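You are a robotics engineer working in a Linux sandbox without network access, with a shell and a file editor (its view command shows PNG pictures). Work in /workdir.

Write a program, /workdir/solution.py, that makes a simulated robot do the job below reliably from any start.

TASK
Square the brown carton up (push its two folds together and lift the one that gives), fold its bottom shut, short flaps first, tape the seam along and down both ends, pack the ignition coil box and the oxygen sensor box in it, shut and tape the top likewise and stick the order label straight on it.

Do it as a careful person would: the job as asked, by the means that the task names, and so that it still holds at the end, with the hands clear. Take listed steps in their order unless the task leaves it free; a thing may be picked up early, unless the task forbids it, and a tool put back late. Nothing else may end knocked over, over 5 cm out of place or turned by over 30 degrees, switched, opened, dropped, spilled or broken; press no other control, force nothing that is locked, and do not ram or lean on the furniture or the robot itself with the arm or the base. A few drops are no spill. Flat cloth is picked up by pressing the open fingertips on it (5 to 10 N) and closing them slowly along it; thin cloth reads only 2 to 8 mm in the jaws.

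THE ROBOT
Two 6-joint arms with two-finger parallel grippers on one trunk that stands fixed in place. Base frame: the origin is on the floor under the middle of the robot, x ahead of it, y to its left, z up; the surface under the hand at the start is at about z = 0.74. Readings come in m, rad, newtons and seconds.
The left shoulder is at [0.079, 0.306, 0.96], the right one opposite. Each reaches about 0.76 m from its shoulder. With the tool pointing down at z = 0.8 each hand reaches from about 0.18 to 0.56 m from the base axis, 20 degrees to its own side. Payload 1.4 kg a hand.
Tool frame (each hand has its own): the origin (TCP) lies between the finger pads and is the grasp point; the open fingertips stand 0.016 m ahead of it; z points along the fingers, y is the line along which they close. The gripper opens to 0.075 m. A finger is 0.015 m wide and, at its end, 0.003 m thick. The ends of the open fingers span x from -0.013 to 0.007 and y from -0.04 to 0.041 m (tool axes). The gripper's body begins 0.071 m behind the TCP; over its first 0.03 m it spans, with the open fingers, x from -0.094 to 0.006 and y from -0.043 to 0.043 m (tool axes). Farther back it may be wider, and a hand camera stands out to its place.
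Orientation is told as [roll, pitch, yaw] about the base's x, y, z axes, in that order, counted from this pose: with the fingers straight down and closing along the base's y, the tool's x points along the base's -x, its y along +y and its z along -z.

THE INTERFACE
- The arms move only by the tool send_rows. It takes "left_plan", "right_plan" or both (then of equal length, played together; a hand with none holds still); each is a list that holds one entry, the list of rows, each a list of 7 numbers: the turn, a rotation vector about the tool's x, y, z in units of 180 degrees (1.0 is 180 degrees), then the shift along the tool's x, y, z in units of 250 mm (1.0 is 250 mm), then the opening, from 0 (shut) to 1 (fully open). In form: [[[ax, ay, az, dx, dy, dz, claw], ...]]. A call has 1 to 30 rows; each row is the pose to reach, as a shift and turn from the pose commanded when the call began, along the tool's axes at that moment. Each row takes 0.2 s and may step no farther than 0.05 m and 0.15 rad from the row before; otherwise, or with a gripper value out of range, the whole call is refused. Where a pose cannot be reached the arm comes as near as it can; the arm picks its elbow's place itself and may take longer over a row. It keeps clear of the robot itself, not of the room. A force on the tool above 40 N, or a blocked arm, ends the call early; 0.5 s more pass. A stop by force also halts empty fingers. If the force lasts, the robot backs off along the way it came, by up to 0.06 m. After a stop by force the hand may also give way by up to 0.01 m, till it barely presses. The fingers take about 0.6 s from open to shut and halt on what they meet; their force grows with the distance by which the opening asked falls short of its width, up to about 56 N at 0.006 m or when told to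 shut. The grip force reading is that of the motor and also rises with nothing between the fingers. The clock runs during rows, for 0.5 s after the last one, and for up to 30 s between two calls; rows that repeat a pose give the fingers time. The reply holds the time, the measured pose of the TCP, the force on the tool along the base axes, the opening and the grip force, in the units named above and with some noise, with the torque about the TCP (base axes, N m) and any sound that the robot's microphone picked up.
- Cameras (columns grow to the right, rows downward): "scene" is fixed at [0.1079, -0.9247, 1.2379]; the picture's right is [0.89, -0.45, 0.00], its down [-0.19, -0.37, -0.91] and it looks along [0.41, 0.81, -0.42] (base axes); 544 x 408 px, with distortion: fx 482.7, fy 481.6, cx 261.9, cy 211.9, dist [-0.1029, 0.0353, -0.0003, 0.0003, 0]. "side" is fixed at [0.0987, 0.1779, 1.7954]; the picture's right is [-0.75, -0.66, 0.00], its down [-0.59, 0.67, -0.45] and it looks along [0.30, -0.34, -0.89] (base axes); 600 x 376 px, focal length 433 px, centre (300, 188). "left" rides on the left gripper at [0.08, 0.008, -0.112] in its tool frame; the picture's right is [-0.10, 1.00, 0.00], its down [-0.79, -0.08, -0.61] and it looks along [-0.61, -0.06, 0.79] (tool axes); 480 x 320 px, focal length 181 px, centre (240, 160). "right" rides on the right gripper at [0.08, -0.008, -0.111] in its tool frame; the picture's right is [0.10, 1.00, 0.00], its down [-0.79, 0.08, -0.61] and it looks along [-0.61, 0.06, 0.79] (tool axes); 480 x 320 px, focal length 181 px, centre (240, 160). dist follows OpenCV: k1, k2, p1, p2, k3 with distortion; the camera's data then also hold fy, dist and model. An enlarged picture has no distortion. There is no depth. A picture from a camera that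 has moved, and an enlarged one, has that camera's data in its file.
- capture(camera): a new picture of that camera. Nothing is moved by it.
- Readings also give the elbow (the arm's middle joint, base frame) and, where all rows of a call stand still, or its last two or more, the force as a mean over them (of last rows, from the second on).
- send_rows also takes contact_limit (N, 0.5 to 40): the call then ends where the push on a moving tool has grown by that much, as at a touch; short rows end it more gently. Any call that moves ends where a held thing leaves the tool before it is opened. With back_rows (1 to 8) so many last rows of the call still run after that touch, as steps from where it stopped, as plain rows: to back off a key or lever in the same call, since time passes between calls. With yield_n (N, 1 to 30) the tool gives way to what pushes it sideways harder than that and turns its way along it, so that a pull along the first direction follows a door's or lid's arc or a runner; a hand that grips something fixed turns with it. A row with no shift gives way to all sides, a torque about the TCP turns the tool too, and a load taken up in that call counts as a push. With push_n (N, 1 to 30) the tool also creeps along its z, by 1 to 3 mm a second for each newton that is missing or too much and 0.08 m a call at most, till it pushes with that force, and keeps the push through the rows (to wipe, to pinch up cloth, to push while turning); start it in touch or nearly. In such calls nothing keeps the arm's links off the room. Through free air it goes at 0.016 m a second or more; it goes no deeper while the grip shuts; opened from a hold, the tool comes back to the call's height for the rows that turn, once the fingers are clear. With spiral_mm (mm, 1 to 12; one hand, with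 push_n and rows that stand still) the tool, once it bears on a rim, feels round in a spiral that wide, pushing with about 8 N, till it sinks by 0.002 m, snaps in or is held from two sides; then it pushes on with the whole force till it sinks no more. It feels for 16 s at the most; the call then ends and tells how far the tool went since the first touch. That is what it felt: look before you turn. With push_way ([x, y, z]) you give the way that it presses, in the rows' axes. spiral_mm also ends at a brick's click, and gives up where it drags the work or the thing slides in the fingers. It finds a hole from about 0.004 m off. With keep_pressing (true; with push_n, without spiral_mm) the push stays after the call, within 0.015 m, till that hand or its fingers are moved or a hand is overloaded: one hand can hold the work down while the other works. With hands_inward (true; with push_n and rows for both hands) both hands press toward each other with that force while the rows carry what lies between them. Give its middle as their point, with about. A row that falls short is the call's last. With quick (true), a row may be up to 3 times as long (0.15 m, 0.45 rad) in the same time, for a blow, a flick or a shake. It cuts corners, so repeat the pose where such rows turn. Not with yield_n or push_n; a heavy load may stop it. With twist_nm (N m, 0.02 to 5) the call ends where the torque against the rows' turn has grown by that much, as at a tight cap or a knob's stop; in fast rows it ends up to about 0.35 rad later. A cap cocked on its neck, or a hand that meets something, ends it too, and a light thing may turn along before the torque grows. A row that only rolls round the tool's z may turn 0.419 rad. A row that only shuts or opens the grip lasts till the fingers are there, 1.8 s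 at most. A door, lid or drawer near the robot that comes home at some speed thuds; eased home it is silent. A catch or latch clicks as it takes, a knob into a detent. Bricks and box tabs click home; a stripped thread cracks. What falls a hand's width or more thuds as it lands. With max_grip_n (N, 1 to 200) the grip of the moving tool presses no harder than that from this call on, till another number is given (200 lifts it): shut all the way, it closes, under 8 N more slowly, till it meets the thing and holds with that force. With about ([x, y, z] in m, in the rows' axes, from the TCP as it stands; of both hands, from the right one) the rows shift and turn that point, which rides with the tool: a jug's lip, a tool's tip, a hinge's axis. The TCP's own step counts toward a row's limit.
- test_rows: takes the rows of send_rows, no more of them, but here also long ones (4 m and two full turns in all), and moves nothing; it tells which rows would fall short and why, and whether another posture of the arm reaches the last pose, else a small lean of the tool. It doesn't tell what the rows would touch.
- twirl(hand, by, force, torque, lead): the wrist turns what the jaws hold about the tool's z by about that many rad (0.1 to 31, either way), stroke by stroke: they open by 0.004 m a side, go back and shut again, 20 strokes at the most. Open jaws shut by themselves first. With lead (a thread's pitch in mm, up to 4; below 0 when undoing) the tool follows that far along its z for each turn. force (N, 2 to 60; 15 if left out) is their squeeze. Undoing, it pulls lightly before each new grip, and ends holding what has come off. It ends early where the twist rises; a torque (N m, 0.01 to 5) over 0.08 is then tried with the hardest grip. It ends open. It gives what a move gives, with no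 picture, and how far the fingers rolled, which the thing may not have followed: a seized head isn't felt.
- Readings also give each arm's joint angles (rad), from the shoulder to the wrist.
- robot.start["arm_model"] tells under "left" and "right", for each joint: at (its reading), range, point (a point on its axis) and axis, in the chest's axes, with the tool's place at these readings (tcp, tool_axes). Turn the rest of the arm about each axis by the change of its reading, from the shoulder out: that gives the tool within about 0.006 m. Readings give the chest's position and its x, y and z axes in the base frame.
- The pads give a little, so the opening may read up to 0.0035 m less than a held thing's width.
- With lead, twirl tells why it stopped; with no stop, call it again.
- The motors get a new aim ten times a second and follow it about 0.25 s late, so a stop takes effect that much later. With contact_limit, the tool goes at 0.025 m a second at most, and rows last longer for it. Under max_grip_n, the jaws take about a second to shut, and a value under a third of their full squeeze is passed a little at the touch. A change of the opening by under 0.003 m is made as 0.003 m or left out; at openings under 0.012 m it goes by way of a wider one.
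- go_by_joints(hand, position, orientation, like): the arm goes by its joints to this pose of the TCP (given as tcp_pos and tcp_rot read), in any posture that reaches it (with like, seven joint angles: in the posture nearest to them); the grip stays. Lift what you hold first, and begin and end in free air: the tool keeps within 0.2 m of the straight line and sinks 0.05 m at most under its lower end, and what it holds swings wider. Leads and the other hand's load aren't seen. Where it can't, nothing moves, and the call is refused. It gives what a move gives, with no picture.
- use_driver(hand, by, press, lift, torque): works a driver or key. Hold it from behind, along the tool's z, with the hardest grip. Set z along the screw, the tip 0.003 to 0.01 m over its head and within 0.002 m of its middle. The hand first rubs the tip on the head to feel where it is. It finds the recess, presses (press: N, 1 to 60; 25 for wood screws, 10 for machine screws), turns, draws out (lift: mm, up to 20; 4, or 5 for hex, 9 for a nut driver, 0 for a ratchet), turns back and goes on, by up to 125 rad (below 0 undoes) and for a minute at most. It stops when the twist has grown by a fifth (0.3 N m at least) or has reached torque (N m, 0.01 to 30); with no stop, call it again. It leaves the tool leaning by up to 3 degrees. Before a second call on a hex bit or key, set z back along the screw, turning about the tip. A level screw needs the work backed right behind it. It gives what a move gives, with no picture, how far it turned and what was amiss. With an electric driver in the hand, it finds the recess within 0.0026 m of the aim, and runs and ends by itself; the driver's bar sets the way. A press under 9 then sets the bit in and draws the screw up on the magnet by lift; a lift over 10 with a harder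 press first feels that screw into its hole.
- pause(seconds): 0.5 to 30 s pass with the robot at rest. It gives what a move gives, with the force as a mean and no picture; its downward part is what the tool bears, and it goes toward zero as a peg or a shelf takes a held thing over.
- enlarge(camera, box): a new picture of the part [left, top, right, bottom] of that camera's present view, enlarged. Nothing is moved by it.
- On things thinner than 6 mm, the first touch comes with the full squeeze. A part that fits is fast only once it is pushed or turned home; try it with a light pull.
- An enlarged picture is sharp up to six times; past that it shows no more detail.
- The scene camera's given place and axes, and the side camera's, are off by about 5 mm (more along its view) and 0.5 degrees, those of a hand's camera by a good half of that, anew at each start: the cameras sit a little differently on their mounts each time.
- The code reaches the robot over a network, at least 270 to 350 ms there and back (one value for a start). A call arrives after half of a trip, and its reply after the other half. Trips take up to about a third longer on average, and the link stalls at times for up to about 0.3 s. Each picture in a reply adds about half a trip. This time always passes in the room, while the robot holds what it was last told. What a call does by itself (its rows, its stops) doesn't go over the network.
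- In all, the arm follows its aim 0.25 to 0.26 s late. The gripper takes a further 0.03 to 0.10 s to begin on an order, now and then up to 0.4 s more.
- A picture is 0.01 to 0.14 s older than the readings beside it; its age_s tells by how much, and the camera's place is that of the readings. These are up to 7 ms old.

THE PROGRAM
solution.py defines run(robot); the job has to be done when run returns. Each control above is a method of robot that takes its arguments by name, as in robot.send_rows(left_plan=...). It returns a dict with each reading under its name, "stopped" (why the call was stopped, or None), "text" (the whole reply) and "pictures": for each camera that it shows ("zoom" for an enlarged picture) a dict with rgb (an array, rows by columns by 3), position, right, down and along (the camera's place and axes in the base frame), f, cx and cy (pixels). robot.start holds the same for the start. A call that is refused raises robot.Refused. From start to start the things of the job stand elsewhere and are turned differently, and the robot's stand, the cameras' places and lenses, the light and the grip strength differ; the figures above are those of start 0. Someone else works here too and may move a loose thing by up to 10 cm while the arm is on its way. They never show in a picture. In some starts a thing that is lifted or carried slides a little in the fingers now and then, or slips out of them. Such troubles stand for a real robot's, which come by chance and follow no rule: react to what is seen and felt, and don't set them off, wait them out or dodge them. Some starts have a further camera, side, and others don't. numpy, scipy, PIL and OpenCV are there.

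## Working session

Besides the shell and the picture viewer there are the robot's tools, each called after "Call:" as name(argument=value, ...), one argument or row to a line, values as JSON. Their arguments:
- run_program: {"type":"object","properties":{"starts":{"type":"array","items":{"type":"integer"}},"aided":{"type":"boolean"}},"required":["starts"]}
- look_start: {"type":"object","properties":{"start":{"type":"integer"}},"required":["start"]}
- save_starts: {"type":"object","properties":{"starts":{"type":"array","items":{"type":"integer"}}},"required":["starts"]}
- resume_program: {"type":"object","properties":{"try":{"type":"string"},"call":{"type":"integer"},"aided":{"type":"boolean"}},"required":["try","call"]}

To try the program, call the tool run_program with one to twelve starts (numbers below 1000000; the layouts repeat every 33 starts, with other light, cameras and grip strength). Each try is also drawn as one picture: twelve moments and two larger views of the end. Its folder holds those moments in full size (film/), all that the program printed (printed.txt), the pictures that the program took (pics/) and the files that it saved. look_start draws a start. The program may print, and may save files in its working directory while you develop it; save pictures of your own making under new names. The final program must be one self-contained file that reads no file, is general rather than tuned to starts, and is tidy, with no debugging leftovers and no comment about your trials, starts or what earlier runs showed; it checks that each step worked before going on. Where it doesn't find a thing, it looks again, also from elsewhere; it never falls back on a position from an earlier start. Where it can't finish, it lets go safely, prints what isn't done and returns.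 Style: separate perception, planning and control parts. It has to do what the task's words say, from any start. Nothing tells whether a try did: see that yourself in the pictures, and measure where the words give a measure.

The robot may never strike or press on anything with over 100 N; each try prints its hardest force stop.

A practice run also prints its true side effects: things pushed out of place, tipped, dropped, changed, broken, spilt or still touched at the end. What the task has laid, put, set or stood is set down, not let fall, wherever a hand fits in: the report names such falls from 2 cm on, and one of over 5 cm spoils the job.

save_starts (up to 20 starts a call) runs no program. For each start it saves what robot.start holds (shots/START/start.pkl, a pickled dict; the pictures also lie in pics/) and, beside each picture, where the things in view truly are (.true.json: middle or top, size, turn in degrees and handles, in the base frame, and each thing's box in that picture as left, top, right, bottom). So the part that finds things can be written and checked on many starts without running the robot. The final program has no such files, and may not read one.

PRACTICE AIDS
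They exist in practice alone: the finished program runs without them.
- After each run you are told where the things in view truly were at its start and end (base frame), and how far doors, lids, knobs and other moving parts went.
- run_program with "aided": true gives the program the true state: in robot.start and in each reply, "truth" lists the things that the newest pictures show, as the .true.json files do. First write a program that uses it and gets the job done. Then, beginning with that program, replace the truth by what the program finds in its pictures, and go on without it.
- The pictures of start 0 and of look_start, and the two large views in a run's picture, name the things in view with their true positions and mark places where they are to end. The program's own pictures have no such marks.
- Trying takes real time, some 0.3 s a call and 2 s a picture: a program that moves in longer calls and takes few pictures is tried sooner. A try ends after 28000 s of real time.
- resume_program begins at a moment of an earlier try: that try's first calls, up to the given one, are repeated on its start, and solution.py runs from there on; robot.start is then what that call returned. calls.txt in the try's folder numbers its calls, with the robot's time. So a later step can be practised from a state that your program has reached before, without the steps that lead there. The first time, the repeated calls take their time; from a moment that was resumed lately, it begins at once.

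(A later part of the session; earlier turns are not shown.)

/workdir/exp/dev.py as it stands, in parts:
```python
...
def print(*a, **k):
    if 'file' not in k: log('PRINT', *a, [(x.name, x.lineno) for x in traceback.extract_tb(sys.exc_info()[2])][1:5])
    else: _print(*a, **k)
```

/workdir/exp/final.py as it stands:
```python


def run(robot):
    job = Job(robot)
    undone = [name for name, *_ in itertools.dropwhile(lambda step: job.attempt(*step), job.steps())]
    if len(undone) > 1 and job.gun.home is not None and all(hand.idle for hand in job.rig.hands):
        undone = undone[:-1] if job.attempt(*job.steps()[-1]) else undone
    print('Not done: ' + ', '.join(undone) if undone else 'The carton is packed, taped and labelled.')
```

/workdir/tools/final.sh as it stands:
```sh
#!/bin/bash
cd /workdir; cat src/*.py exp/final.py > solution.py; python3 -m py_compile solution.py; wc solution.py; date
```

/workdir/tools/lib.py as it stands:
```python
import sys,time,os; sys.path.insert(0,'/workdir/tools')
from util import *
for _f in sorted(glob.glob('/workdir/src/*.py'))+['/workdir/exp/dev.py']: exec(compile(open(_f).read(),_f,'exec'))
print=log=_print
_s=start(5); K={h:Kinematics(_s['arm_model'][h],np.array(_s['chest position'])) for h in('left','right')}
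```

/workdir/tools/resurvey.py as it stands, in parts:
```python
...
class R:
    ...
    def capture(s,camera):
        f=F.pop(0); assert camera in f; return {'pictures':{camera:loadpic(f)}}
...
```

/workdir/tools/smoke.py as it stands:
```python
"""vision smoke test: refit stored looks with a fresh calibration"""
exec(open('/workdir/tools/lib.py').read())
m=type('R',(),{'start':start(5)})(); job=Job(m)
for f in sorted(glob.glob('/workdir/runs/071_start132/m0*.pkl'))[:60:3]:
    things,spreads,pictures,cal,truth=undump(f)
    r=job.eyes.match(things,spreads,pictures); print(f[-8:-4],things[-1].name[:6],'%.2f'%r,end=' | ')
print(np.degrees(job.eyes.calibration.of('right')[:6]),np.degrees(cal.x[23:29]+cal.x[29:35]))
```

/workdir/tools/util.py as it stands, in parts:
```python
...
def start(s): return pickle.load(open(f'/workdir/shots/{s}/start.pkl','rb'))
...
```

```bash
cd /workdir && grep -H "holds\|not in the jaws\|force on" runs/07[467]_start*/printed.txt | cut -c6-170; sed -n '/^class Squaring/,/^def /p' src/d_strokes.py; awk '$1+0>=14 && $1+0<=52' runs/076_start245/calls.txt | sed 's/ s send_rows//' | tr '\n' ';'; ls runs/076_start245/film
```

```text
074_start235/printed.txt:Trying to pack the second box: the oxygen sensor box is not in the jaws
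074_start236/printed.txt:Trying to pack the first box: something holds the right hand back
074_start237/printed.txt:Trying to pack the first box: something holds the right hand back
074_start238/printed.txt:Trying to make room: something holds the left hand back
074_start239/printed.txt:Trying to make room: something holds the left hand back
074_start241/printed.txt:Trying to put the gun back: something holds the right hand back
076_start245/printed.txt:Trying to square the carton up: stopped in row 21 (left hand): the force on the tool passed its limit at 40 N (the readings are from after t
076_start252/printed.txt:Trying to pack the second box: the oxygen sensor box is not in the jaws
class Squaring:
    """The left fingertip stops the left fold, while the right fold is pushed against it and lifted in the right jaws' notch."""
    END, LEFT_TIP, RIGHT_TIP = (LENGTH + WIDTH) / 2, TIP - 0.003 * Y, TIP + 0.007 * Y

    def __init__(self, frame):
        self.left_frame = self.right_frame = frame

    @staticmethod
    def axes(lean, forward):
        return rot(Y, -rad(forward)) @ rot(X, rad(lean)) @ DOWN

    def left(self, push, lean=30, out=0.0, up=0.0):
        return touch(self.left_frame, self.axes(-lean, 5), vec(0, self.END + out, 0.003 + up),
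                     vec(0, -push, 0 if up else -5), self.LEFT_TIP, width=0)

    def right(self, angle, push, lift, lean=45, out=0.0, up=0.0):
        turn = rot(X, -rad(angle))
        return touch(self.right_frame, self.axes(lean, 3 + angle / 10), vec(0, WIDTH - self.END, 0.004 + up) - turn @ Y * (WIDTH + out),
                     turn @ (0, push, lift), self.RIGHT_TIP, width=0.008)

    def meeting(self, angle, down):
        return ([self.left(0, out=0.015, up=0.012), self.left(0, out=0.015), self.left(2), self.left(7)],
                [self.right(angle, 0, 0, out=0.015, up=0.012), self.right(angle, 0, -down / 2, out=0.015),
                 self.right(angle, 2, -down / 2), self.right(angle, 7, -down)])

    def feel(self, left, right, angle):
        """Takes the places of the folds from fingertips that touch them and the table."""
        self.left_frame = shifted(self.left_frame, left.point(self.LEFT_TIP) - apply(self.left(0).T, self.LEFT_TIP))
        self.right_frame = shifted(self.right_frame, right.point(self.RIGHT_TIP) - apply(self.right(angle, 0, 0).T, self.RIGHT_TIP))

    def opening(self, angle):
        start = [row for row in ((2, 22, -2), (8, 22, 0.8), (14, 16, 1), (22, 11, 1.2), (33, 9, 1.4), (45, 8, 1.6)) if row[0] >= angle]
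        arc = [row for row in ((60, 4, 7, 45), (75, 2.5, 8, 45), (90, 1, 10, 45), (103, 0.5, 12, 40)) if row[0] >= angle]
        return ([self.left(push * math.cos(rad(a)), 30 - a / 6) for a, push, _ in start] + [self.left(push, 24) for _, push, _, _ in arc],
                [self.right(*row) for row in start] + [self.right(a, push, 1.7, lean) for a, _, push, lean in arc])

    def overbending(self):
        """Past square, so that the tube springs back to square."""
        return ([self.right(*row) for row in ((115, 11, 1.8, 33), (127, 8, 2, 26), (140, 4.5, 2, 20), (152, 2, 2, 15))]
                + [self.right(a, 0, 0, 15, out) for a, out in ((135, 0.005), (120, 0.01), (105, 0.02), (95, 0.04))])


def sliding(hand, start, goal):
14 15.8 s capture;15 29.8;16 32.5;17 32.9 s capture;18 33.4 s capture;19 33.9 s capture;20 38.9;21 41.0;22 42.8;23 46.3;24 48.5;25 51.0;26 52.6;27 53.0 s capture;28 53.5 s capture;29 57.0;30 61.1;31 67.4;32 67.8 s capture;33 68.3 s capture;34 68.8 s capture;35 72.3;36 75.1;37 75.6 s capture;38 76.1 s capture;39 76.6 s capture;40 81.9;41 83.0 s go_by_joints;42 84.0 s go_by_joints;43 85.0;44 86.1;45 87.9;46 90.5;47 91.6;48 93.4;49 96.1;50 99.3;51 102.4;52 103.4 s go_by_joints;00_0s.png
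01_69s.png
02_111s.png
03_190s.png
04_317s.png
05_533s.png
06_610s.png
07_760s.png
08_859s.png
09_997s.png
10_1123s.png
11_1184s.png
```

View /workdir/view/v077a.jpg

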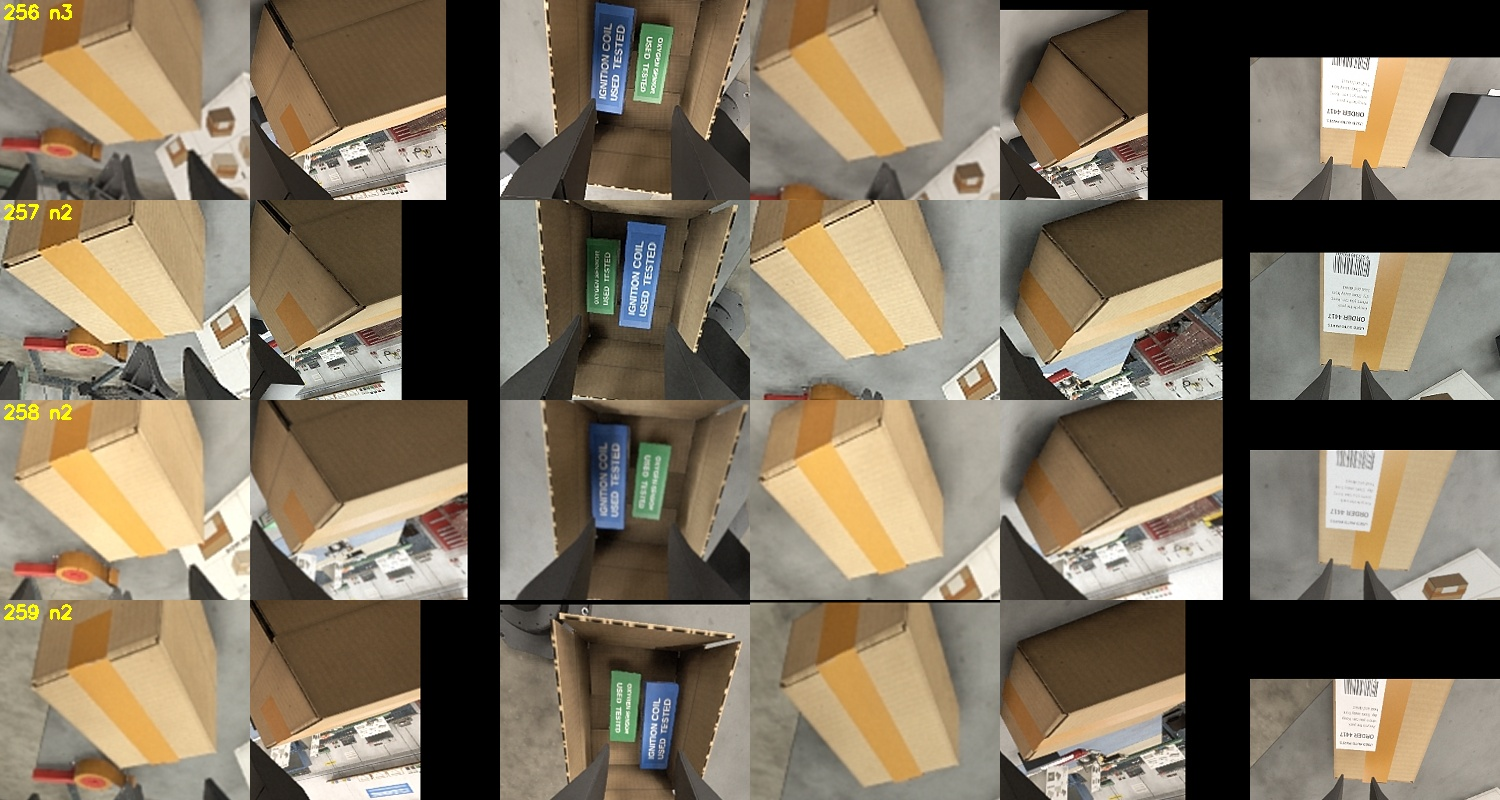

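View /workdir/view/v077b.jpg

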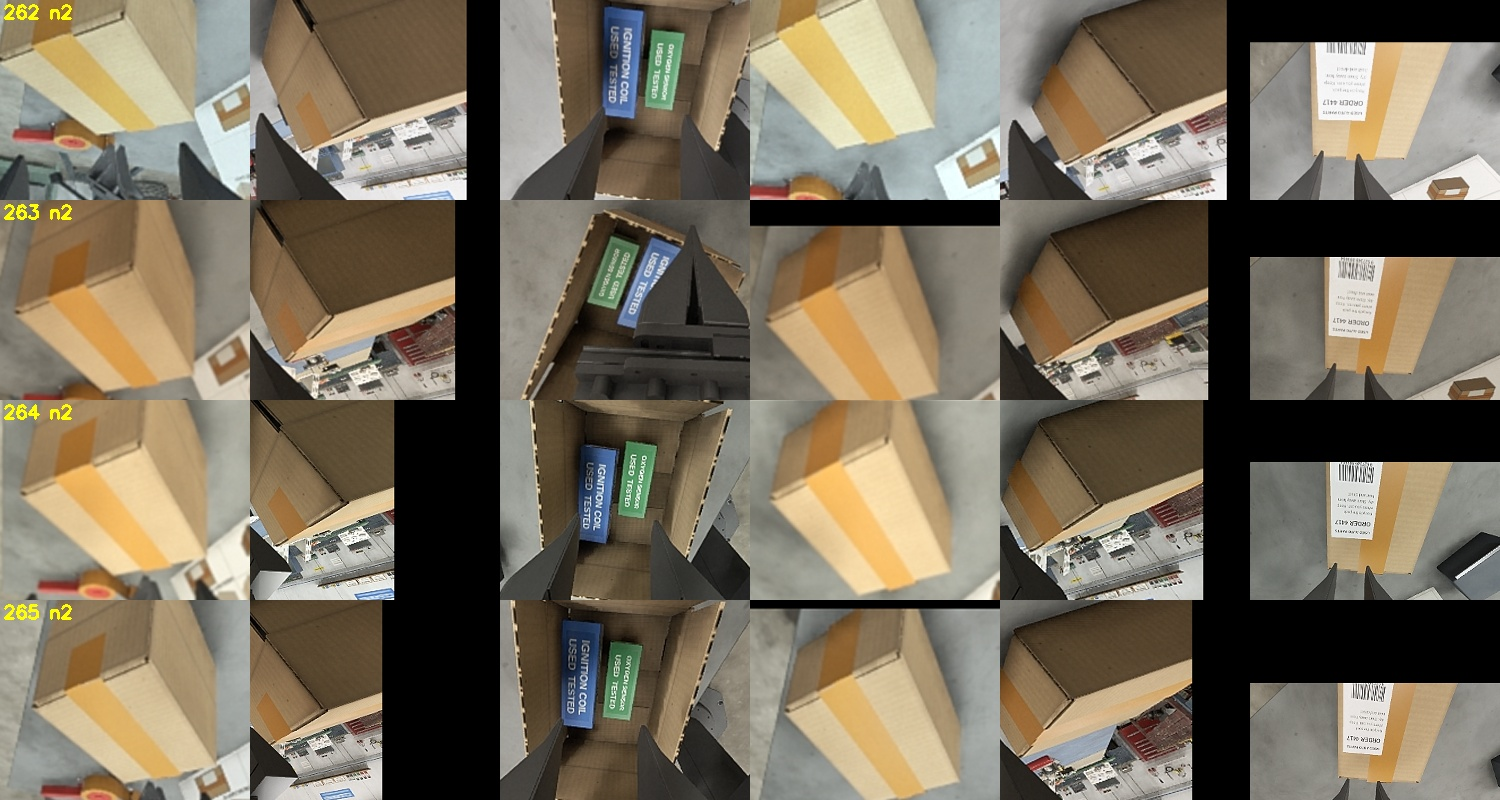

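```bash
cd /workdir && cat > solution.py <<'EOF'
def run(robot):
    print(robot.start['text'][:2500])
    for c in ('left','scene'): robot.capture(camera=c)
EOF
```

```text
(no output)
```

Call:
resume_program(
  try="076_start245",
  call=40,
)

```text
start 245: the program ran to its end; ended at 83 s after 2 calls; force stops 1, the hardest at 40 N; side effects: none; picture: runs/079_start245/film.png
truly, at the start (base frame, m): ignition coil box middle [0.435, 0.171, 0.762], turned 11.0 degrees; brown carton inside top [0.46, -0.084, 0.818], turned -90.0 degrees; oxygen sensor box middle [0.605, 0.104, 0.76], turned -152.0 degrees; order label middle [0.606, 0.229, 0.815], turned -90.0 degrees; brown carton back bottom flap middle [0.415, -0.234, 0.751], turned to 0.0 degrees (shut 90.0, open 0.0); brown carton right bottom flap middle [0.419, -0.264, 0.744], turned to -0.0 degrees (shut 90.0, open 0.0); brown carton front bottom flap middle [0.416, -0.084, 0.742], turned to 0.0 degrees (shut 90.0, open 0.0); brown carton left bottom flap middle [0.42, -0.054, 0.748], turned to 0.0 degrees (shut 90.0, open 0.0); brown carton back wall middle [0.504, -0.235, 0.751], turned to 178.0 degrees (shut 90.0, open 0.0); brown carton right wall middle [0.504, -0.265, 0.744], turned to 2.0 degrees (shut 90.0, open 0.0); brown carton left wall middle [0.505, -0.055, 0.748], turned to 2.0 degrees (shut 90.0, open 0.0); brown carton back top flap middle [0.593, -0.235, 0.751], turned to 0.0 degrees (shut 90.0, open 0.0); brown carton right top flap middle [0.589, -0.265, 0.744], turned to -0.0 degrees (shut 90.0, open 0.0); brown carton front top flap middle [0.594, -0.085, 0.742], turned to 0.0 degrees (shut 90.0, open 0.0); brown carton left top flap middle [0.59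, -0.055, 0.748], turned to 0.0 degrees (shut 90.0, open 0.0); label feeder middle [0.639, 0.229, 0.777], turned -90.0 degrees
truly, at the end (base frame, m): brown carton middle [0.437, -0.119, 0.742], turned -89.0 degrees; ignition coil box middle [0.435, 0.171, 0.762], turned 11.0 degrees; brown carton inside top [0.392, -0.12, 0.818], turned -89.0 degrees; oxygen sensor box middle [0.605, 0.104, 0.76], turned -152.0 degrees; order label middle [0.606, 0.229, 0.815], turned -90.0 degrees; brown carton left wall middle [0.437, -0.089, 0.748], turned to 2.0 degrees (shut 90.0, open 0.0); brown carton right wall middle [0.44, -0.299, 0.744], turned to 2.0 degrees (shut 90.0, open 0.0); brown carton left bottom flap middle [0.352, -0.09, 0.748], turned to 0.0 degrees (shut 90.0, open 0.0); brown carton back wall middle [0.44, -0.269, 0.751], turned to 178.0 degrees (shut 90.0, open 0.0); brown carton right top flap middle [0.525, -0.297, 0.744], turned to 0.0 degrees (shut 90.0, open 0.0); brown carton right bottom flap middle [0.355, -0.3, 0.744], turned to -0.0 degrees (shut 90.0, open 0.0); brown carton left top flap middle [0.521, -0.087, 0.748], turned to 0.0 degrees (shut 90.0, open 0.0); brown carton front bottom flap middle [0.348, -0.12, 0.742], turned to 0.0 degrees (shut 90.0, open 0.0); brown carton back top flap middle [0.528, -0.267, 0.751], turned to -0.0 degrees (shut 90.0, open 0.0); brown carton back bottom flap middle [0.351, -0.27, 0.751], turned to 0.0 degrees (shut 90.0, open 0.0); brown carton front top flap middle [0.526, -0.117, 0.742], turned to 0.0 degrees (shut 90.0, open 0.0)
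truly, parts that move: brown carton back bottom flap turns from 90 (shut) to 0 (open) degrees: 0 at the start, 0 to 0 on the way, 0 at the end; brown carton right bottom flap turns from 90 (shut) to 0 (open) degrees: -0 at the start, -0 to -0 on the way, -0 at the end; brown carton front bottom flap turns from 90 (shut) to 0 (open) degrees: 0 at the start, 0 to 0 on the way, 0 at the end; brown carton left bottom flap turns from 90 (shut) to 0 (open) degrees: 0 at the start, 0 to 0 on the way, 0 at the end; brown carton back wall turns from 90 (shut) to 0 (open) degrees: 178 at the start, 178 to 178 on the way, 178 at the end; brown carton right wall turns from 90 (shut) to 0 (open) degrees: 2 at the start, 2 to 2 on the way, 2 at the end; brown carton left wall turns from 90 (shut) to 0 (open) degrees: 2 at the start, 2 to 2 on the way, 2 at the end; brown carton back top flap turns from 90 (shut) to 0 (open) degrees: 0 at the start, 0 to 0 on the way, -0 at the end
time_s: 81.9
left_tcp_pos: [0.4251, -0.0004, 0.7553]
left_tcp_rot: [-0.475, -0.042, 0.056]
left_ft_force: [2.0, -1.9, -1.1]
left_moment: [0.01, 0.01, -0.03]
left_gripper_width: 0.0
left_finger_force: 0.1
left_joint angles: [0.51, 0.913, 0.0, 1.515, 0.412, 1.196, 0.613]
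left_elbow: [0.2601, 0.1891, 1.1222]
right_tcp_pos: [0.4445, -0.4003, 0.762]
right_tcp_rot: [0.832, -0.117, -0.037]
right_ft_force: [1.6, -0.9, -1.2]
right_moment: [0.0, -0.04, 0.02]
right_gripper_width: 0.0081
right_finger_force: 0.1
right_joint angles: [-0.501, 1.206, 0.0, 1.044, 1.264, 0.801, -0.667]
right_elbow: [0.294, -0.4278, 1.0541]
left joints allow a turn about the tool's z of: [2.793, -1.396]
right joints allow a turn about the tool's z of: [2.793, -1.396]
chest position: [0.0, 0.0, 0.96]
chest axes: [[1.0, 0.0, 0.0], [0.0, 1.0, 0.0], [0.0, 0.0, 1.0]]
stops so far: 1, the hardest at 40 N
stopped in row 21 (left hand): the force on the tool passed its limit at 40 N (the readings are from after the stop); the commanded pose is now the measured one
```

```bash
cd /workdir && cp old/solution_074.py solution.py && d=$(ls -d runs/*_start245 | tail -1) && python3 -c "
import cv2
im=cv2.imread('$d/film.png'); cv2.imwrite('/workdir/view/a.jpg',im[-400:])"
```

```text
(no output)
```

View /workdir/view/a.jpg

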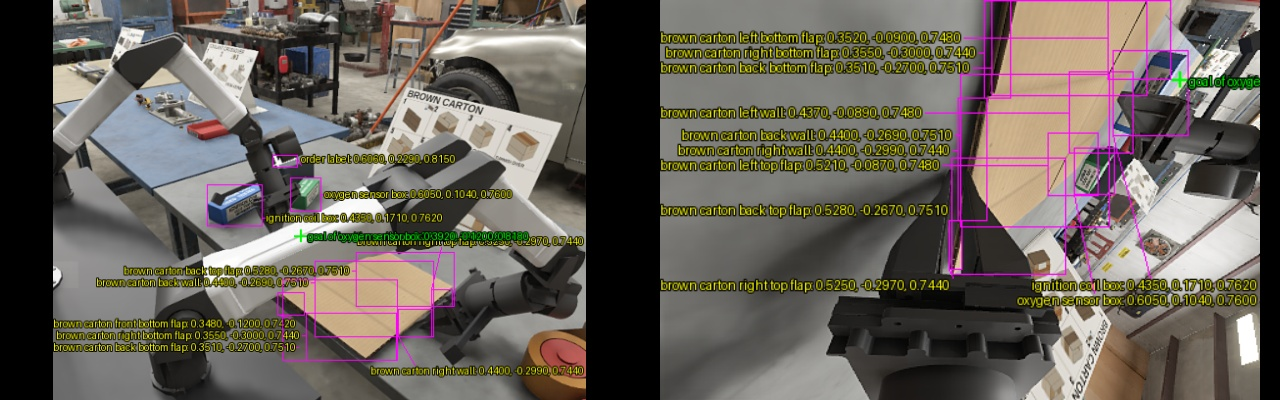

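```bash
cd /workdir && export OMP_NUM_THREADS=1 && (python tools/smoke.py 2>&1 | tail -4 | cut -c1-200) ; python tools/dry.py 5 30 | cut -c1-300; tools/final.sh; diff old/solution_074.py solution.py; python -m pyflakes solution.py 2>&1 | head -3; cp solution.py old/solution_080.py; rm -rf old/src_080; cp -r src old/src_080
```

```text
m001 carton 1.00 | m004 order  1.00 | m007 leafle 0.98 | m010 tape g 0.93 | m013 tape g 0.93 | m016 oxygen 1.00 | m019 carton 1.00 | m022 carton 0.96 | m025 carton 0.98 | m028 carton 0.93 | m031 carto
5 0.415  273 calls 55 looks 984 s cpu 32 | 
30 0.415  DRAG-igni 263 calls 53 looks 955 s cpu 31 | 
  2331  13904 116539 solution.py
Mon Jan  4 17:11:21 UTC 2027
770c770
< def likely_places(thing, pictures, count=3):
---
> def likely_places(thing, pictures):
772,773c772,773
<     patch = thing.patch()
<     P = grid((0.12, 0.95), (-0.85, 0.5), 0.01, patch[:, 2].mean())
---
>     patch, places = thing.patch(), []
>     P = grid((0.12, 1.2), (-0.85, 0.5), 0.01, patch[:, 2].mean())
776,779c776,781
<     size = np.linalg.norm(patch[:, :2].std(0)) / 0.025
<     blob = cv2.GaussianBlur(share ** 2, (0, 0), size) - cv2.GaussianBlur(share ** 2, (0, 0), 2 * size)
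<     peaks = np.where(blob >= cv2.dilate(blob, np.ones((11, 11))), blob, -1).ravel()
<     return P.reshape(-1, 3)[np.argsort(-peaks)[:count], :2], apply(inv(thing.frame), patch.mean(0))
---
>     for size, count in zip(np.linalg.norm(patch[:, :2].std(0)) * vec(40, 56), (3, 2)):
>         blob = cv2.GaussianBlur(share ** 2, (0, 0), size) - cv2.GaussianBlur(share ** 2, (0, 0), 2 * size)
>         blob[P[..., 0] > 0.95] = -1
>         peaks = np.where(blob >= cv2.dilate(blob, np.ones((11, 11))), blob, -1).ravel()
>         places += list(P.reshape(-1, 3)[np.argsort(-peaks)[:count], :2])
>     return places, apply(inv(thing.frame), patch.mean(0))
1193a1196
>     """Whether the open hand fits at T; the robot guards its body by the ordered posture, so that has to be clear too."""
1195,1196c1198,1200
<     standing = [block for block in blocks if block.T[2, 3] > TABLE + 0.01]
<     return (margin > 0.05 and clearance(hand.kin, q, hand_balls(OPEN), standing, floor=TABLE + 0.006 - room)[0] > room
---
>     balls, standing = hand_balls(OPEN), [block for block in blocks if block.T[2, 3] > TABLE + 0.01]
>     return (margin > 0.05 and clearance(hand.kin, q, balls, standing, floor=TABLE + 0.006 - room)[0] > room
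>             and clearance(hand.kin, hand.posture(Aim(T))[1], balls, [], floor=0)[0] > room - 0.003
2247,2248c2251,2252
<         def ways(place, spare=0.0):
<             return [g for g in grasps if right.kin.ik(shifted(place @ g, Z * 0.02))[1] > spare and can_grasp(right, place @ g, self.blocks(item))]
---
>         def ways(place, spare=0.0, room=0.006):
>             return [g for g in grasps if right.kin.ik(shifted(place @ g, Z * 0.02))[1] > spare and can_grasp(right, place @ g, self.blocks(item), room)]
2254c2258
<             self.carry(item, self.rig.hands, lambda: (T for T in self.places_near(item, []) if ways(T, 0.2)))
---
>             self.carry(item, self.rig.hands, lambda: (T for T in self.places_near(item, []) if ways(T, 0.2, 0.015)))
python3.13: No module named pyflakes
```

Call:
run_program(
  starts=[294,327,360,268,288,292,290,298,266,272,277,282],
)

```text
start 294: the program ran to its end; ended at 1881 s after 751 calls; force stops 0; side effects: none; picture: runs/080_start294/film.png
truly, at the start (base frame, m): brown carton middle [0.339, -0.052, 0.742], turned -76.0 degrees; ignition coil box middle [0.229, 0.162, 0.762], turned -77.0 degrees; brown carton inside top [0.296, -0.063, 0.818], turned -76.0 degrees; oxygen sensor box middle [0.382, 0.15, 0.76], turned -54.0 degrees; order label middle [0.517, 0.167, 0.815], turned -106.0 degrees; brown carton left wall middle [0.332, -0.023, 0.748], turned to 2.0 degrees (shut 90.0, open 0.0); brown carton front bottom flap middle [0.253, -0.074, 0.742], turned to 0.0 degrees (shut 90.0, open 0.0); brown carton left bottom flap middle [0.25, -0.044, 0.748], turned to 0.0 degrees (shut 90.0, open 0.0); brown carton back wall middle [0.376, -0.197, 0.751], turned to 178.0 degrees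 (shut 90.0, open 0.0); brown carton back bottom flap middle [0.29, -0.219, 0.751], turned to 0.0 degrees (shut 90.0, open 0.0); brown carton left top flap middle [0.414, -0.002, 0.748], turned to 0.0 degrees (shut 90.0, open 0.0); brown carton front top flap middle [0.426, -0.03, 0.742], turned to 0.0 degrees (shut 90.0, open 0.0); brown carton back top flap middle [0.462, -0.176, 0.751], turned to 0.0 degrees (shut 90.0, open 0.0); label feeder middle [0.549, 0.158, 0.777], turned -106.0 degrees; red tape gun middle [0.457, -0.454, 0.769], turned 12.0 degrees; leaflet middle [0.759, -0.138, 0.873], turned -90.0 degrees
truly, at the end (base frame, m): brown carton middle [0.468, -0.052, 0.792], turned -40.0 degrees; order label middle [0.399, -0.139, 0.845], turned -129.0 degrees; brown carton back top flap middle [0.396, -0.142, 0.843], turned to 90.2 degrees (shut 90.0, open 0.0); brown carton back wall middle [0.371, -0.172, 0.792], turned to 90.8 degrees (shut 90.0, open 0.0); brown carton right top flap middle [0.472, -0.156, 0.839], turned to 89.9 degrees (shut 90.0, open 0.0); brown carton left top flap middle [0.367, -0.068, 0.839], turned to 89.9 degrees (shut 90.0, open 0.0); brown carton front top flap middle [0.444, -0.082, 0.843], turned to 90.2 degrees (shut 90.0, open 0.0); brown carton left wall middle [0.337, -0.044, 0.792], turned to 89.2 degrees (shut 90.0, open 0.0); brown carton right wall middle [0.502, -0.18, 0.792], turned to 89.2 degrees (shut 90.0, open 0.0); red tape gun middle [0.458, -0.453, 0.769], turned 12.0 degrees; label feeder middle [0.549, 0.158, 0.777], turned -106.0 degrees
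truly, parts that move: brown carton left wall turns from 90 (shut) to 0 (open) degrees: 2 at the start, 2 to 135 on the way, 89.2 at the end; brown carton front bottom flap turns from 90 (shut) to 0 (open) degrees: 0 at the start, 0 to 90.3 on the way, 90 at the end; brown carton left bottom flap turns from 90 (shut) to 0 (open) degrees: 0 at the start, 0 to 133.7 on the way, 89.7 at the end; brown carton back wall turns from 90 (shut) to 0 (open) degrees: 178 at the start, 45 to 178 on the way, 90.8 at the end; brown carton back bottom flap turns from 90 (shut) to 0 (open) degrees: 0 at the start, -11.2 to 90.3 on the way, 90 at the end; brown carton left top flap turns from 90 (shut) to 0 (open) degrees: 0 at the start, 0 to 127.1 on the way, 89.9 at the end; brown carton front top flap turns from 90 (shut) to 0 (open) degrees: 0 at the start, -10.8 to 90.3 on the way, 90.2 at the end; brown carton back top flap turns from 90 (shut) to 0 (open) degrees: 0 at the start, -0.2 to 90.3 on the way, 90.2 at the end
Trying to pack the first box: something holds the right hand back
Trying to pack the first box: stopped in row 10 (right hand): the held thing left the tool; the commanded pose is now the measured one
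Trying to pack the first box: stopped in row 1 (right hand): the held thing left the tool; the commanded pose is now the measured one
Trying to tape the top: stopped in row 7 (right hand): the held thing left the tool; the commanded pose is now the measured one
Trying to tape the top: stopped in row 6 (right hand): the held thing left the tool; the commanded pose is now the measured one
Trying to tape the top: stopped in row 13 (right hand): the held thing left the tool; the commanded pose is now the measured one
Trying to tape the top: stopped in row 1 (right hand): the held thing left the tool; the commanded pose is now the measured one
The carton is packed, taped and labelled.

start 327: the program ran to its end; ended at 1259 s after 488 calls; force stops 0; side effects: none; picture: runs/080_start327/film.png
truly, at the start (base frame, m): brown carton middle [0.339, -0.052, 0.742], turned -76.0 degrees; ignition coil box middle [0.229, 0.162, 0.762], turned -77.0 degrees; brown carton inside top [0.296, -0.063, 0.818], turned -76.0 degrees; oxygen sensor box middle [0.382, 0.15, 0.76], turned -54.0 degrees; order label middle [0.517, 0.167, 0.815], turned -106.0 degrees; brown carton back bottom flap middle [0.29, -0.219, 0.751], turned to 0.0 degrees (shut 90.0, open 0.0); brown carton back wall middle [0.376, -0.197, 0.751], turned to 178.0 degrees (shut 90.0, open 0.0); brown carton front bottom flap middle [0.253, -0.074, 0.742], turned to 0.0 degrees (shut 90.0, open 0.0); brown carton left bottom flap middle [0.25, -0.044, 0.748], turned to 0.0 degrees (shut 90.0, open 0.0); brown carton right bottom flap middle [0.302, -0.248, 0.744], turned to -0.0 degrees (shut 90.0, open 0.0); brown carton left wall middle [0.332, -0.023, 0.748], turned to 2.0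 degrees (shut 90.0, open 0.0); brown carton right wall middle [0.384, -0.227, 0.744], turned to 2.0 degrees (shut 90.0, open 0.0); brown carton back top flap middle [0.463, -0.176, 0.751], turned to 0.0 degrees (shut 90.0, open 0.0); brown carton front top flap middle [0.426, -0.03, 0.742], turned to 0.0 degrees (shut 90.0, open 0.0); brown carton left top flap middle [0.414, -0.002, 0.748], turned to 0.0 degrees (shut 90.0, open 0.0); brown carton right top flap middle [0.466, -0.206, 0.744], turned to -0.0 degrees (shut 90.0, open 0.0)
truly, at the end (base frame, m): brown carton middle [0.469, -0.051, 0.792], turned -40.0 degrees; order label middle [0.398, -0.138, 0.845], turned -129.0 degrees; brown carton back top flap middle [0.395, -0.14, 0.843], turned to 90.2 degrees (shut 90.0, open 0.0); brown carton left top flap middle [0.367, -0.066, 0.839], turned to 89.9 degrees (shut 90.0, open 0.0); brown carton right top flap middle [0.472, -0.155, 0.839], turned to 89.9 degrees (shut 90.0, open 0.0); brown carton back wall middle [0.37, -0.169, 0.792], turned to 90.5 degrees (shut 90.0, open 0.0); brown carton front top flap middle [0.444, -0.08, 0.843], turned to 90.2 degrees (shut 90.0, open 0.0); brown carton left wall middle [0.338, -0.041, 0.792], turned to 89.5 degrees (shut 90.0, open 0.0); brown carton right wall middle [0.501, -0.179, 0.792], turned to 89.5 degrees (shut 90.0, open 0.0); red tape gun middle [0.456, -0.452, 0.769], turned 11.0 degrees; label feeder middle [0.549, 0.158, 0.777], turned -106.0 degrees
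truly, parts that move: brown carton back bottom flap turns from 90 (shut) to 0 (open) degrees: 0 at the start, -10.1 to 90.3 on the way, 90 at the end; brown carton back wall turns from 90 (shut) to 0 (open) degrees: 178 at the start, 45 to 178 on the way, 90.5 at the end; brown carton front bottom flap turns from 90 (shut) to 0 (open) degrees: 0 at the start, 0 to 90.3 on the way, 90 at the end; brown carton left bottom flap turns from 90 (shut) to 0 (open) degrees: 0 at the start, 0 to 135.6 on the way, 89.7 at the end; brown carton right bottom flap turns from 90 (shut) to 0 (open) degrees: -0 at the start, -0 to 136.3 on the way, 89.7 at the end; brown carton left wall turns from 90 (shut) to 0 (open) degrees: 2 at the start, 2 to 135 on the way, 89.5 at the end; brown carton right wall turns from 90 (shut) to 0 (open) degrees: 2 at the start, 2 to 135 on the way, 89.5 at the end; brown carton back top flap turns from 90 (shut) to 0 (open) degrees: 0 at the start, -0.5 to 90.3 on the way, 90.2 at the end
Trying to tape the bottom: stopped in row 16 (right hand): the held thing left the tool; the commanded pose is now the measured one
The carton is packed, taped and labelled.

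start 360: the program ran to its end; ended at 1319 s after 504 calls; force stops 0; side effects: none; picture: runs/080_start360/film.png
truly, at the start (base frame, m): brown carton middle [0.339, -0.052, 0.742], turned -76.0 degrees; ignition coil box middle [0.229, 0.162, 0.762], turned -77.0 degrees; brown carton inside top [0.296, -0.063, 0.818], turned -76.0 degrees; oxygen sensor box middle [0.382, 0.15, 0.76], turned -54.0 degrees; order label middle [0.517, 0.167, 0.815], turned -106.0 degrees; brown carton left bottom flap middle [0.25, -0.044, 0.748], turned to 0.0 degrees (shut 90.0, open 0.0); brown carton front bottom flap middle [0.253, -0.074, 0.742], turned to 0.0 degrees (shut 90.0, open 0.0); brown carton left wall middle [0.332, -0.023, 0.748], turned to 2.0 degrees (shut 90.0, open 0.0); brown carton back bottom flap middle [0.29, -0.219, 0.751], turned to 0.0 degrees (shut 90.0, open 0.0); brown carton back wall middle [0.376, -0.197, 0.751], turned to 178.0 degrees (shut 90.0, open 0.0); brown carton left top flap middle [0.414, -0.002, 0.748], turned to 0.0 degrees (shut 90.0, open 0.0); brown carton front top flap middle [0.426, -0.03, 0.742], turned to 0.0 degrees (shut 90.0, open 0.0); label feeder middle [0.549, 0.158, 0.777], turned -106.0 degrees; brown carton back top flap middle [0.463, -0.176, 0.751], turned to 0.0 degrees (shut 90.0, open 0.0)
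truly, at the end (base frame, m): brown carton middle [0.473, -0.051, 0.792], turned -40.0 degrees; order label middle [0.402, -0.139, 0.845], turned -129.0 degrees; brown carton back top flap middle [0.401, -0.141, 0.843], turned to 90.2 degrees (shut 90.0, open 0.0); brown carton left top flap middle [0.372, -0.067, 0.839], turned to 89.9 degrees (shut 90.0, open 0.0); brown carton right top flap middle [0.477, -0.155, 0.839], turned to 89.9 degrees (shut 90.0, open 0.0); brown carton back wall middle [0.376, -0.171, 0.792], turned to 90.7 degrees (shut 90.0, open 0.0); brown carton front top flap middle [0.449, -0.081, 0.843], turned to 90.2 degrees (shut 90.0, open 0.0); brown carton left wall middle [0.342, -0.043, 0.792], turned to 89.2 degrees (shut 90.0, open 0.0); brown carton right wall middle [0.507, -0.179, 0.792], turned to 89.3 degrees (shut 90.0, open 0.0); red tape gun middle [0.454, -0.451, 0.769], turned 12.0 degrees; label feeder middle [0.549, 0.158, 0.777], turned -106.0 degrees
truly, parts that move: brown carton left bottom flap turns from 90 (shut) to 0 (open) degrees: 0 at the start, 0 to 135.1 on the way, 89.7 at the end; brown carton front bottom flap turns from 90 (shut) to 0 (open) degrees: 0 at the start, -0.2 to 90.3 on the way, 90 at the end; brown carton left wall turns from 90 (shut) to 0 (open) degrees: 2 at the start, 2 to 135 on the way, 89.2 at the end; brown carton back bottom flap turns from 90 (shut) to 0 (open) degrees: 0 at the start, -11.4 to 90.3 on the way, 90 at the end; brown carton back wall turns from 90 (shut) to 0 (open) degrees: 178 at the start, 45 to 178 on the way, 90.7 at the end; brown carton left top flap turns from 90 (shut) to 0 (open) degrees: 0 at the start, 0 to 127.1 on the way, 89.9 at the end; brown carton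 front top flap turns from 90 (shut) to 0 (open) degrees: 0 at the start, -9.4 to 90.3 on the way, 90.2 at the end; brown carton back top flap turns from 90 (shut) to 0 (open) degrees: 0 at the start, -0.2 to 90.3 on the way, 90.2 at the end
Trying to tape the top: stopped in row 14 (right hand): the held thing left the tool; the commanded pose is now the measured one
The carton is packed, taped and labelled.

start 268: the program ran to its end; ended at 1149 s after 427 calls; force stops 0; side effects: none; picture: runs/080_start268/film.png
truly, at the start (base frame, m): ignition coil box middle [0.364, 0.204, 0.762], turned -164.0 degrees; brown carton inside top [0.363, 0.036, 0.818], turned -101.0 degrees; oxygen sensor box middle [0.566, 0.155, 0.76], turned 10.0 degrees; order label middle [0.607, 0.27, 0.815], turned -64.0 degrees; brown carton back bottom flap middle [0.291, -0.102, 0.751], turned to 0.0 degrees (shut 90.0, open 0.0); brown carton back wall middle [0.378, -0.119, 0.751], turned to 178.0 degrees (shut 90.0, open 0.0); brown carton front bottom flap middle [0.32, 0.045, 0.742], turned to 0.0 degrees (shut 90.0, open 0.0); brown carton left bottom flap middle [0.33, 0.074, 0.748], turned to 0.0 degrees (shut 90.0, open 0.0); brown carton left wall middle [0.413, 0.057, 0.748], turned to 2.0 degrees (shut 90.0, open 0.0); brown carton back top flap middle [0.465, -0.136, 0.751], turned to 0.0 degrees (shut 90.0, open 0.0); brown carton front top flap middle [0.494, 0.011, 0.742], turned to 0.0 degrees (shut 90.0, open 0.0); brown carton left top flap middle [0.496, 0.041, 0.748], turned to 0.0 degrees (shut 90.0, open 0.0); label feeder middle [0.637, 0.284, 0.777], turned -64.0 degrees
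truly, at the end (base frame, m): brown carton middle [0.469, -0.049, 0.792], turned -39.0 degrees; order label middle [0.399, -0.139, 0.845], turned -129.0 degrees; brown carton back top flap middle [0.397, -0.14, 0.843], turned to 90.2 degrees (shut 90.0, open 0.0); brown carton back wall middle [0.373, -0.169, 0.792], turned to 90.9 degrees (shut 90.0, open 0.0); brown carton right top flap middle [0.474, -0.153, 0.839], turned to 89.9 degrees (shut 90.0, open 0.0); brown carton left top flap middle [0.368, -0.065, 0.839], turned to 89.9 degrees (shut 90.0, open 0.0); brown carton front top flap middle [0.444, -0.079, 0.843], turned to 90.2 degrees (shut 90.0, open 0.0); brown carton right wall middle [0.503, -0.177, 0.792], turned to 89.1 degrees (shut 90.0, open 0.0); brown carton left wall middle [0.338, -0.042, 0.792], turned to 89.1 degrees (shut 90.0, open 0.0); red tape gun middle [0.537, -0.376, 0.769], turned 15.0 degrees
truly, parts that move: brown carton back bottom flap turns from 90 (shut) to 0 (open) degrees: 0 at the start, -11.7 to 90.3 on the way, 90 at the end; brown carton back wall turns from 90 (shut) to 0 (open) degrees: 178 at the start, 45 to 178 on the way, 90.9 at the end; brown carton front bottom flap turns from 90 (shut) to 0 (open) degrees: 0 at the start, -0.3 to 90.3 on the way, 90 at the end; brown carton left bottom flap turns from 90 (shut) to 0 (open) degrees: 0 at the start, 0 to 134.3 on the way, 89.7 at the end; brown carton left wall turns from 90 (shut) to 0 (open) degrees: 2 at the start, 2 to 135 on the way, 89.1 at the end; brown carton back top flap turns from 90 (shut) to 0 (open) degrees: 0 at the start, 0 to 90.3 on the way, 90.2 at the end; brown carton front top flap turns from 90 (shut) to 0 (open) degrees: 0 at the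 start, -11.3 to 90.3 on the way, 90.2 at the end; brown carton left top flap turns from 90 (shut) to 0 (open) degrees: 0 at the start, 0 to 127.1 on the way, 89.9 at the end
The carton is packed, taped and labelled.

start 288: the program ran to its end; ended at 1484 s after 587 calls; force stops 0; side effects: none; picture: runs/080_start288/film.png
truly, at the start (base frame, m): brown carton middle [0.464, -0.144, 0.742], turned -12.0 degrees; ignition coil box middle [0.38, 0.105, 0.762], turned -92.0 degrees; brown carton inside top [0.454, -0.188, 0.818], turned -12.0 degrees; oxygen sensor box middle [0.519, 0.093, 0.76], turned -91.0 degrees; order label middle [0.589, 0.087, 0.815], turned -92.0 degrees; brown carton left bottom flap middle [0.416, -0.221, 0.748], turned to 0.0 degrees (shut 90.0, open 0.0); brown carton left wall middle [0.434, -0.138, 0.748], turned to 2.0 degrees (shut 90.0, open 0.0); brown carton front bottom flap middle [0.445, -0.231, 0.742], turned to 0.0 degrees (shut 90.0, open 0.0); brown carton left top flap middle [0.452, -0.055, 0.748], turned to 0.0 degrees (shut 90.0, open 0.0); brown carton front top flap middle [0.482, -0.058, 0.742], turned to 0.0 degrees (shut 90.0, open 0.0); brown carton back bottom flap middle [0.591, -0.263, 0.751], turned to 0.0 degrees (shut 90.0, open 0.0); brown carton back wall middle [0.61, -0.176, 0.751], turned to 178.0 degrees (shut 90.0, open 0.0); brown carton back top flap middle [0.629, -0.089, 0.751], turned to 0.0 degrees (shut 90.0, open 0.0); brown carton right bottom flap middle [0.622, -0.266, 0.744], turned to -0.0 degrees (shut 90.0, open 0.0)
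truly, at the end (base frame, m): brown carton middle [0.468, -0.055, 0.792], turned -40.0 degrees; order label middle [0.394, -0.142, 0.845], turned -129.0 degrees; brown carton back top flap middle [0.395, -0.145, 0.843], turned to 90.2 degrees (shut 90.0, open 0.0); brown carton right top flap middle [0.471, -0.159, 0.839], turned to 89.9 degrees (shut 90.0, open 0.0); brown carton back wall middle [0.37, -0.174, 0.792], turned to 90.9 degrees (shut 90.0, open 0.0); brown carton left top flap middle [0.367, -0.07, 0.839], turned to 89.9 degrees (shut 90.0, open 0.0); brown carton front top flap middle [0.443, -0.084, 0.843], turned to 90.2 degrees (shut 90.0, open 0.0); brown carton right wall middle [0.5, -0.184, 0.792], turned to 89.1 degrees (shut 90.0, open 0.0); brown carton left wall middle [0.338, -0.045, 0.792], turned to 89.1 degrees (shut 90.0, open 0.0); label feeder middle [0.622, 0.086, 0.777], turned -92.0 degrees
truly, parts that move: brown carton left bottom flap turns from 90 (shut) to 0 (open) degrees: 0 at the start, 0 to 135.2 on the way, 89.7 at the end; brown carton left wall turns from 90 (shut) to 0 (open) degrees: 2 at the start, 2 to 135 on the way, 89.1 at the end; brown carton front bottom flap turns from 90 (shut) to 0 (open) degrees: 0 at the start, 0 to 90.3 on the way, 90 at the end; brown carton left top flap turns from 90 (shut) to 0 (open) degrees: 0 at the start, 0 to 127 on the way, 89.9 at the end; brown carton front top flap turns from 90 (shut) to 0 (open) degrees: 0 at the start, -10.8 to 90.3 on the way, 90.2 at the end; brown carton back bottom flap turns from 90 (shut) to 0 (open) degrees: 0 at the start, -11.2 to 90.3 on the way, 90 at the end; brown carton back wall turns from 90 (shut) to 0 (open) degrees: 178 at the start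, 45 to 178 on the way, 90.9 at the end; brown carton back top flap turns from 90 (shut) to 0 (open) degrees: 0 at the start, -2.1 to 90.3 on the way, 90.2 at the end
Trying to make room: stopped in row 5 (left hand): the held thing left the tool; the commanded pose is now the measured one
Trying to tape the bottom: stopped in row 6 (right hand): the held thing left the tool; the commanded pose is now the measured one
Trying to pack the second box: stopped in row 6 (right hand): the held thing left the tool; the commanded pose is now the measured one
The carton is packed, taped and labelled.

start 292: the program ran to its end; ended at 100 s after 37 calls; force stops 0; side effects: wj gun is still touched; picture: runs/080_start292/film.png
truly, at the start (base frame, m): brown carton middle [0.479, -0.088, 0.742], turned -64.0 degrees; ignition coil box middle [0.386, 0.193, 0.762], turned -91.0 degrees; brown carton inside top [0.439, -0.107, 0.818], turned -64.0 degrees; oxygen sensor box middle [0.517, 0.222, 0.76], turned -10.0 degrees; order label middle [0.632, 0.299, 0.815], turned -103.0 degrees; brown carton left bottom flap middle [0.389, -0.098, 0.748], turned to 0.0 degrees (shut 90.0, open 0.0); brown carton front bottom flap middle [0.399, -0.127, 0.742], turned to 0.0 degrees (shut 90.0, open 0.0); brown carton left wall middle [0.466, -0.061, 0.748], turned to 2.0 degrees (shut 90.0, open 0.0); brown carton back bottom flap middle [0.465, -0.262, 0.751], turned to 0.0 degrees (shut 90.0, open 0.0); brown carton left top flap middle [0.542, -0.024, 0.748], turned to 0.0 degrees (shut 90.0, open 0.0); brown carton right bottom flap middle [0.481, -0.287, 0.744], turned to -0.0 degrees (shut 90.0, open 0.0); brown carton front top flap middle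 [0.559, -0.049, 0.742], turned to 0.0 degrees (shut 90.0, open 0.0); brown carton back wall middle [0.545, -0.223, 0.751], turned to 178.0 degrees (shut 90.0, open 0.0); brown carton right wall middle [0.558, -0.25, 0.744], turned to 2.0 degrees (shut 90.0, open 0.0); brown carton back top flap middle [0.624, -0.184, 0.751], turned to 0.0 degrees (shut 90.0, open 0.0)
truly, at the end (base frame, m): brown carton middle [0.479, -0.088, 0.742], turned -64.0 degrees; ignition coil box middle [0.386, 0.193, 0.762], turned -91.0 degrees; brown carton inside top [0.439, -0.107, 0.818], turned -64.0 degrees; oxygen sensor box middle [0.517, 0.222, 0.76], turned -10.0 degrees; order label middle [0.632, 0.299, 0.815], turned -103.0 degrees; red tape gun middle [0.368, -0.283, 1.038], turned 44.0 degrees; brown carton back bottom flap middle [0.465, -0.262, 0.751], turned to 0.0 degrees (shut 90.0, open 0.0); brown carton right bottom flap middle [0.481, -0.287, 0.744], turned to -0.0 degrees (shut 90.0, open 0.0); brown carton front bottom flap middle [0.399, -0.127, 0.742], turned to 0.0 degrees (shut 90.0, open 0.0); brown carton back wall middle [0.545, -0.223, 0.751], turned to 178.0 degrees (shut 90.0, open 0.0); brown carton right wall middle [0.558, -0.25, 0.744], turned to 2.0 degrees (shut 90.0, open 0.0); brown carton left bottom flap middle [0.389, -0.098, 0.748], turned to 0.0 degrees (shut 90.0, open 0.0); brown carton left wall middle [0.466, -0.061, 0.748], turned to 2.0 degrees (shut 90.0, open 0.0); brown carton left top flap middle [0.542, -0.024, 0.748], turned to 0.0 degrees (shut 90.0, open 0.0); brown carton back top flap middle [0.624, -0.184, 0.751], turned to 0.0 degrees (shut 90.0, open 0.0); brown carton right top flap middle [0.634, -0.212, 0.744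], turned to -0.0 degrees (shut 90.0, open 0.0)
truly, parts that move: brown carton left bottom flap turns from 90 (shut) to 0 (open) degrees: 0 at the start, 0 to 0 on the way, 0 at the end; brown carton front bottom flap turns from 90 (shut) to 0 (open) degrees: 0 at the start, 0 to 0 on the way, 0 at the end; brown carton left wall turns from 90 (shut) to 0 (open) degrees: 2 at the start, 2 to 2 on the way, 2 at the end; brown carton back bottom flap turns from 90 (shut) to 0 (open) degrees: 0 at the start, 0 to 0 on the way, 0 at the end; brown carton left top flap turns from 90 (shut) to 0 (open) degrees: 0 at the start, 0 to 0 on the way, 0 at the end; brown carton right bottom flap turns from 90 (shut) to 0 (open) degrees: -0 at the start, -0 to -0 on the way, -0 at the end; brown carton front top flap turns from 90 (shut) to 0 (open) degrees: 0 at the start, 0 to 0 on the way, 0 at the end; brown carton back wall turns from 90 (shut) to 0 (open) degrees: 178 at the start, 178 to 178 on the way, 178 at the end
Trying to lay the gun ready: something holds the right hand back
Trying to withdraw: something holds the right hand back
Trying to withdraw: something holds the right hand back
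Trying to withdraw: something holds the right hand back
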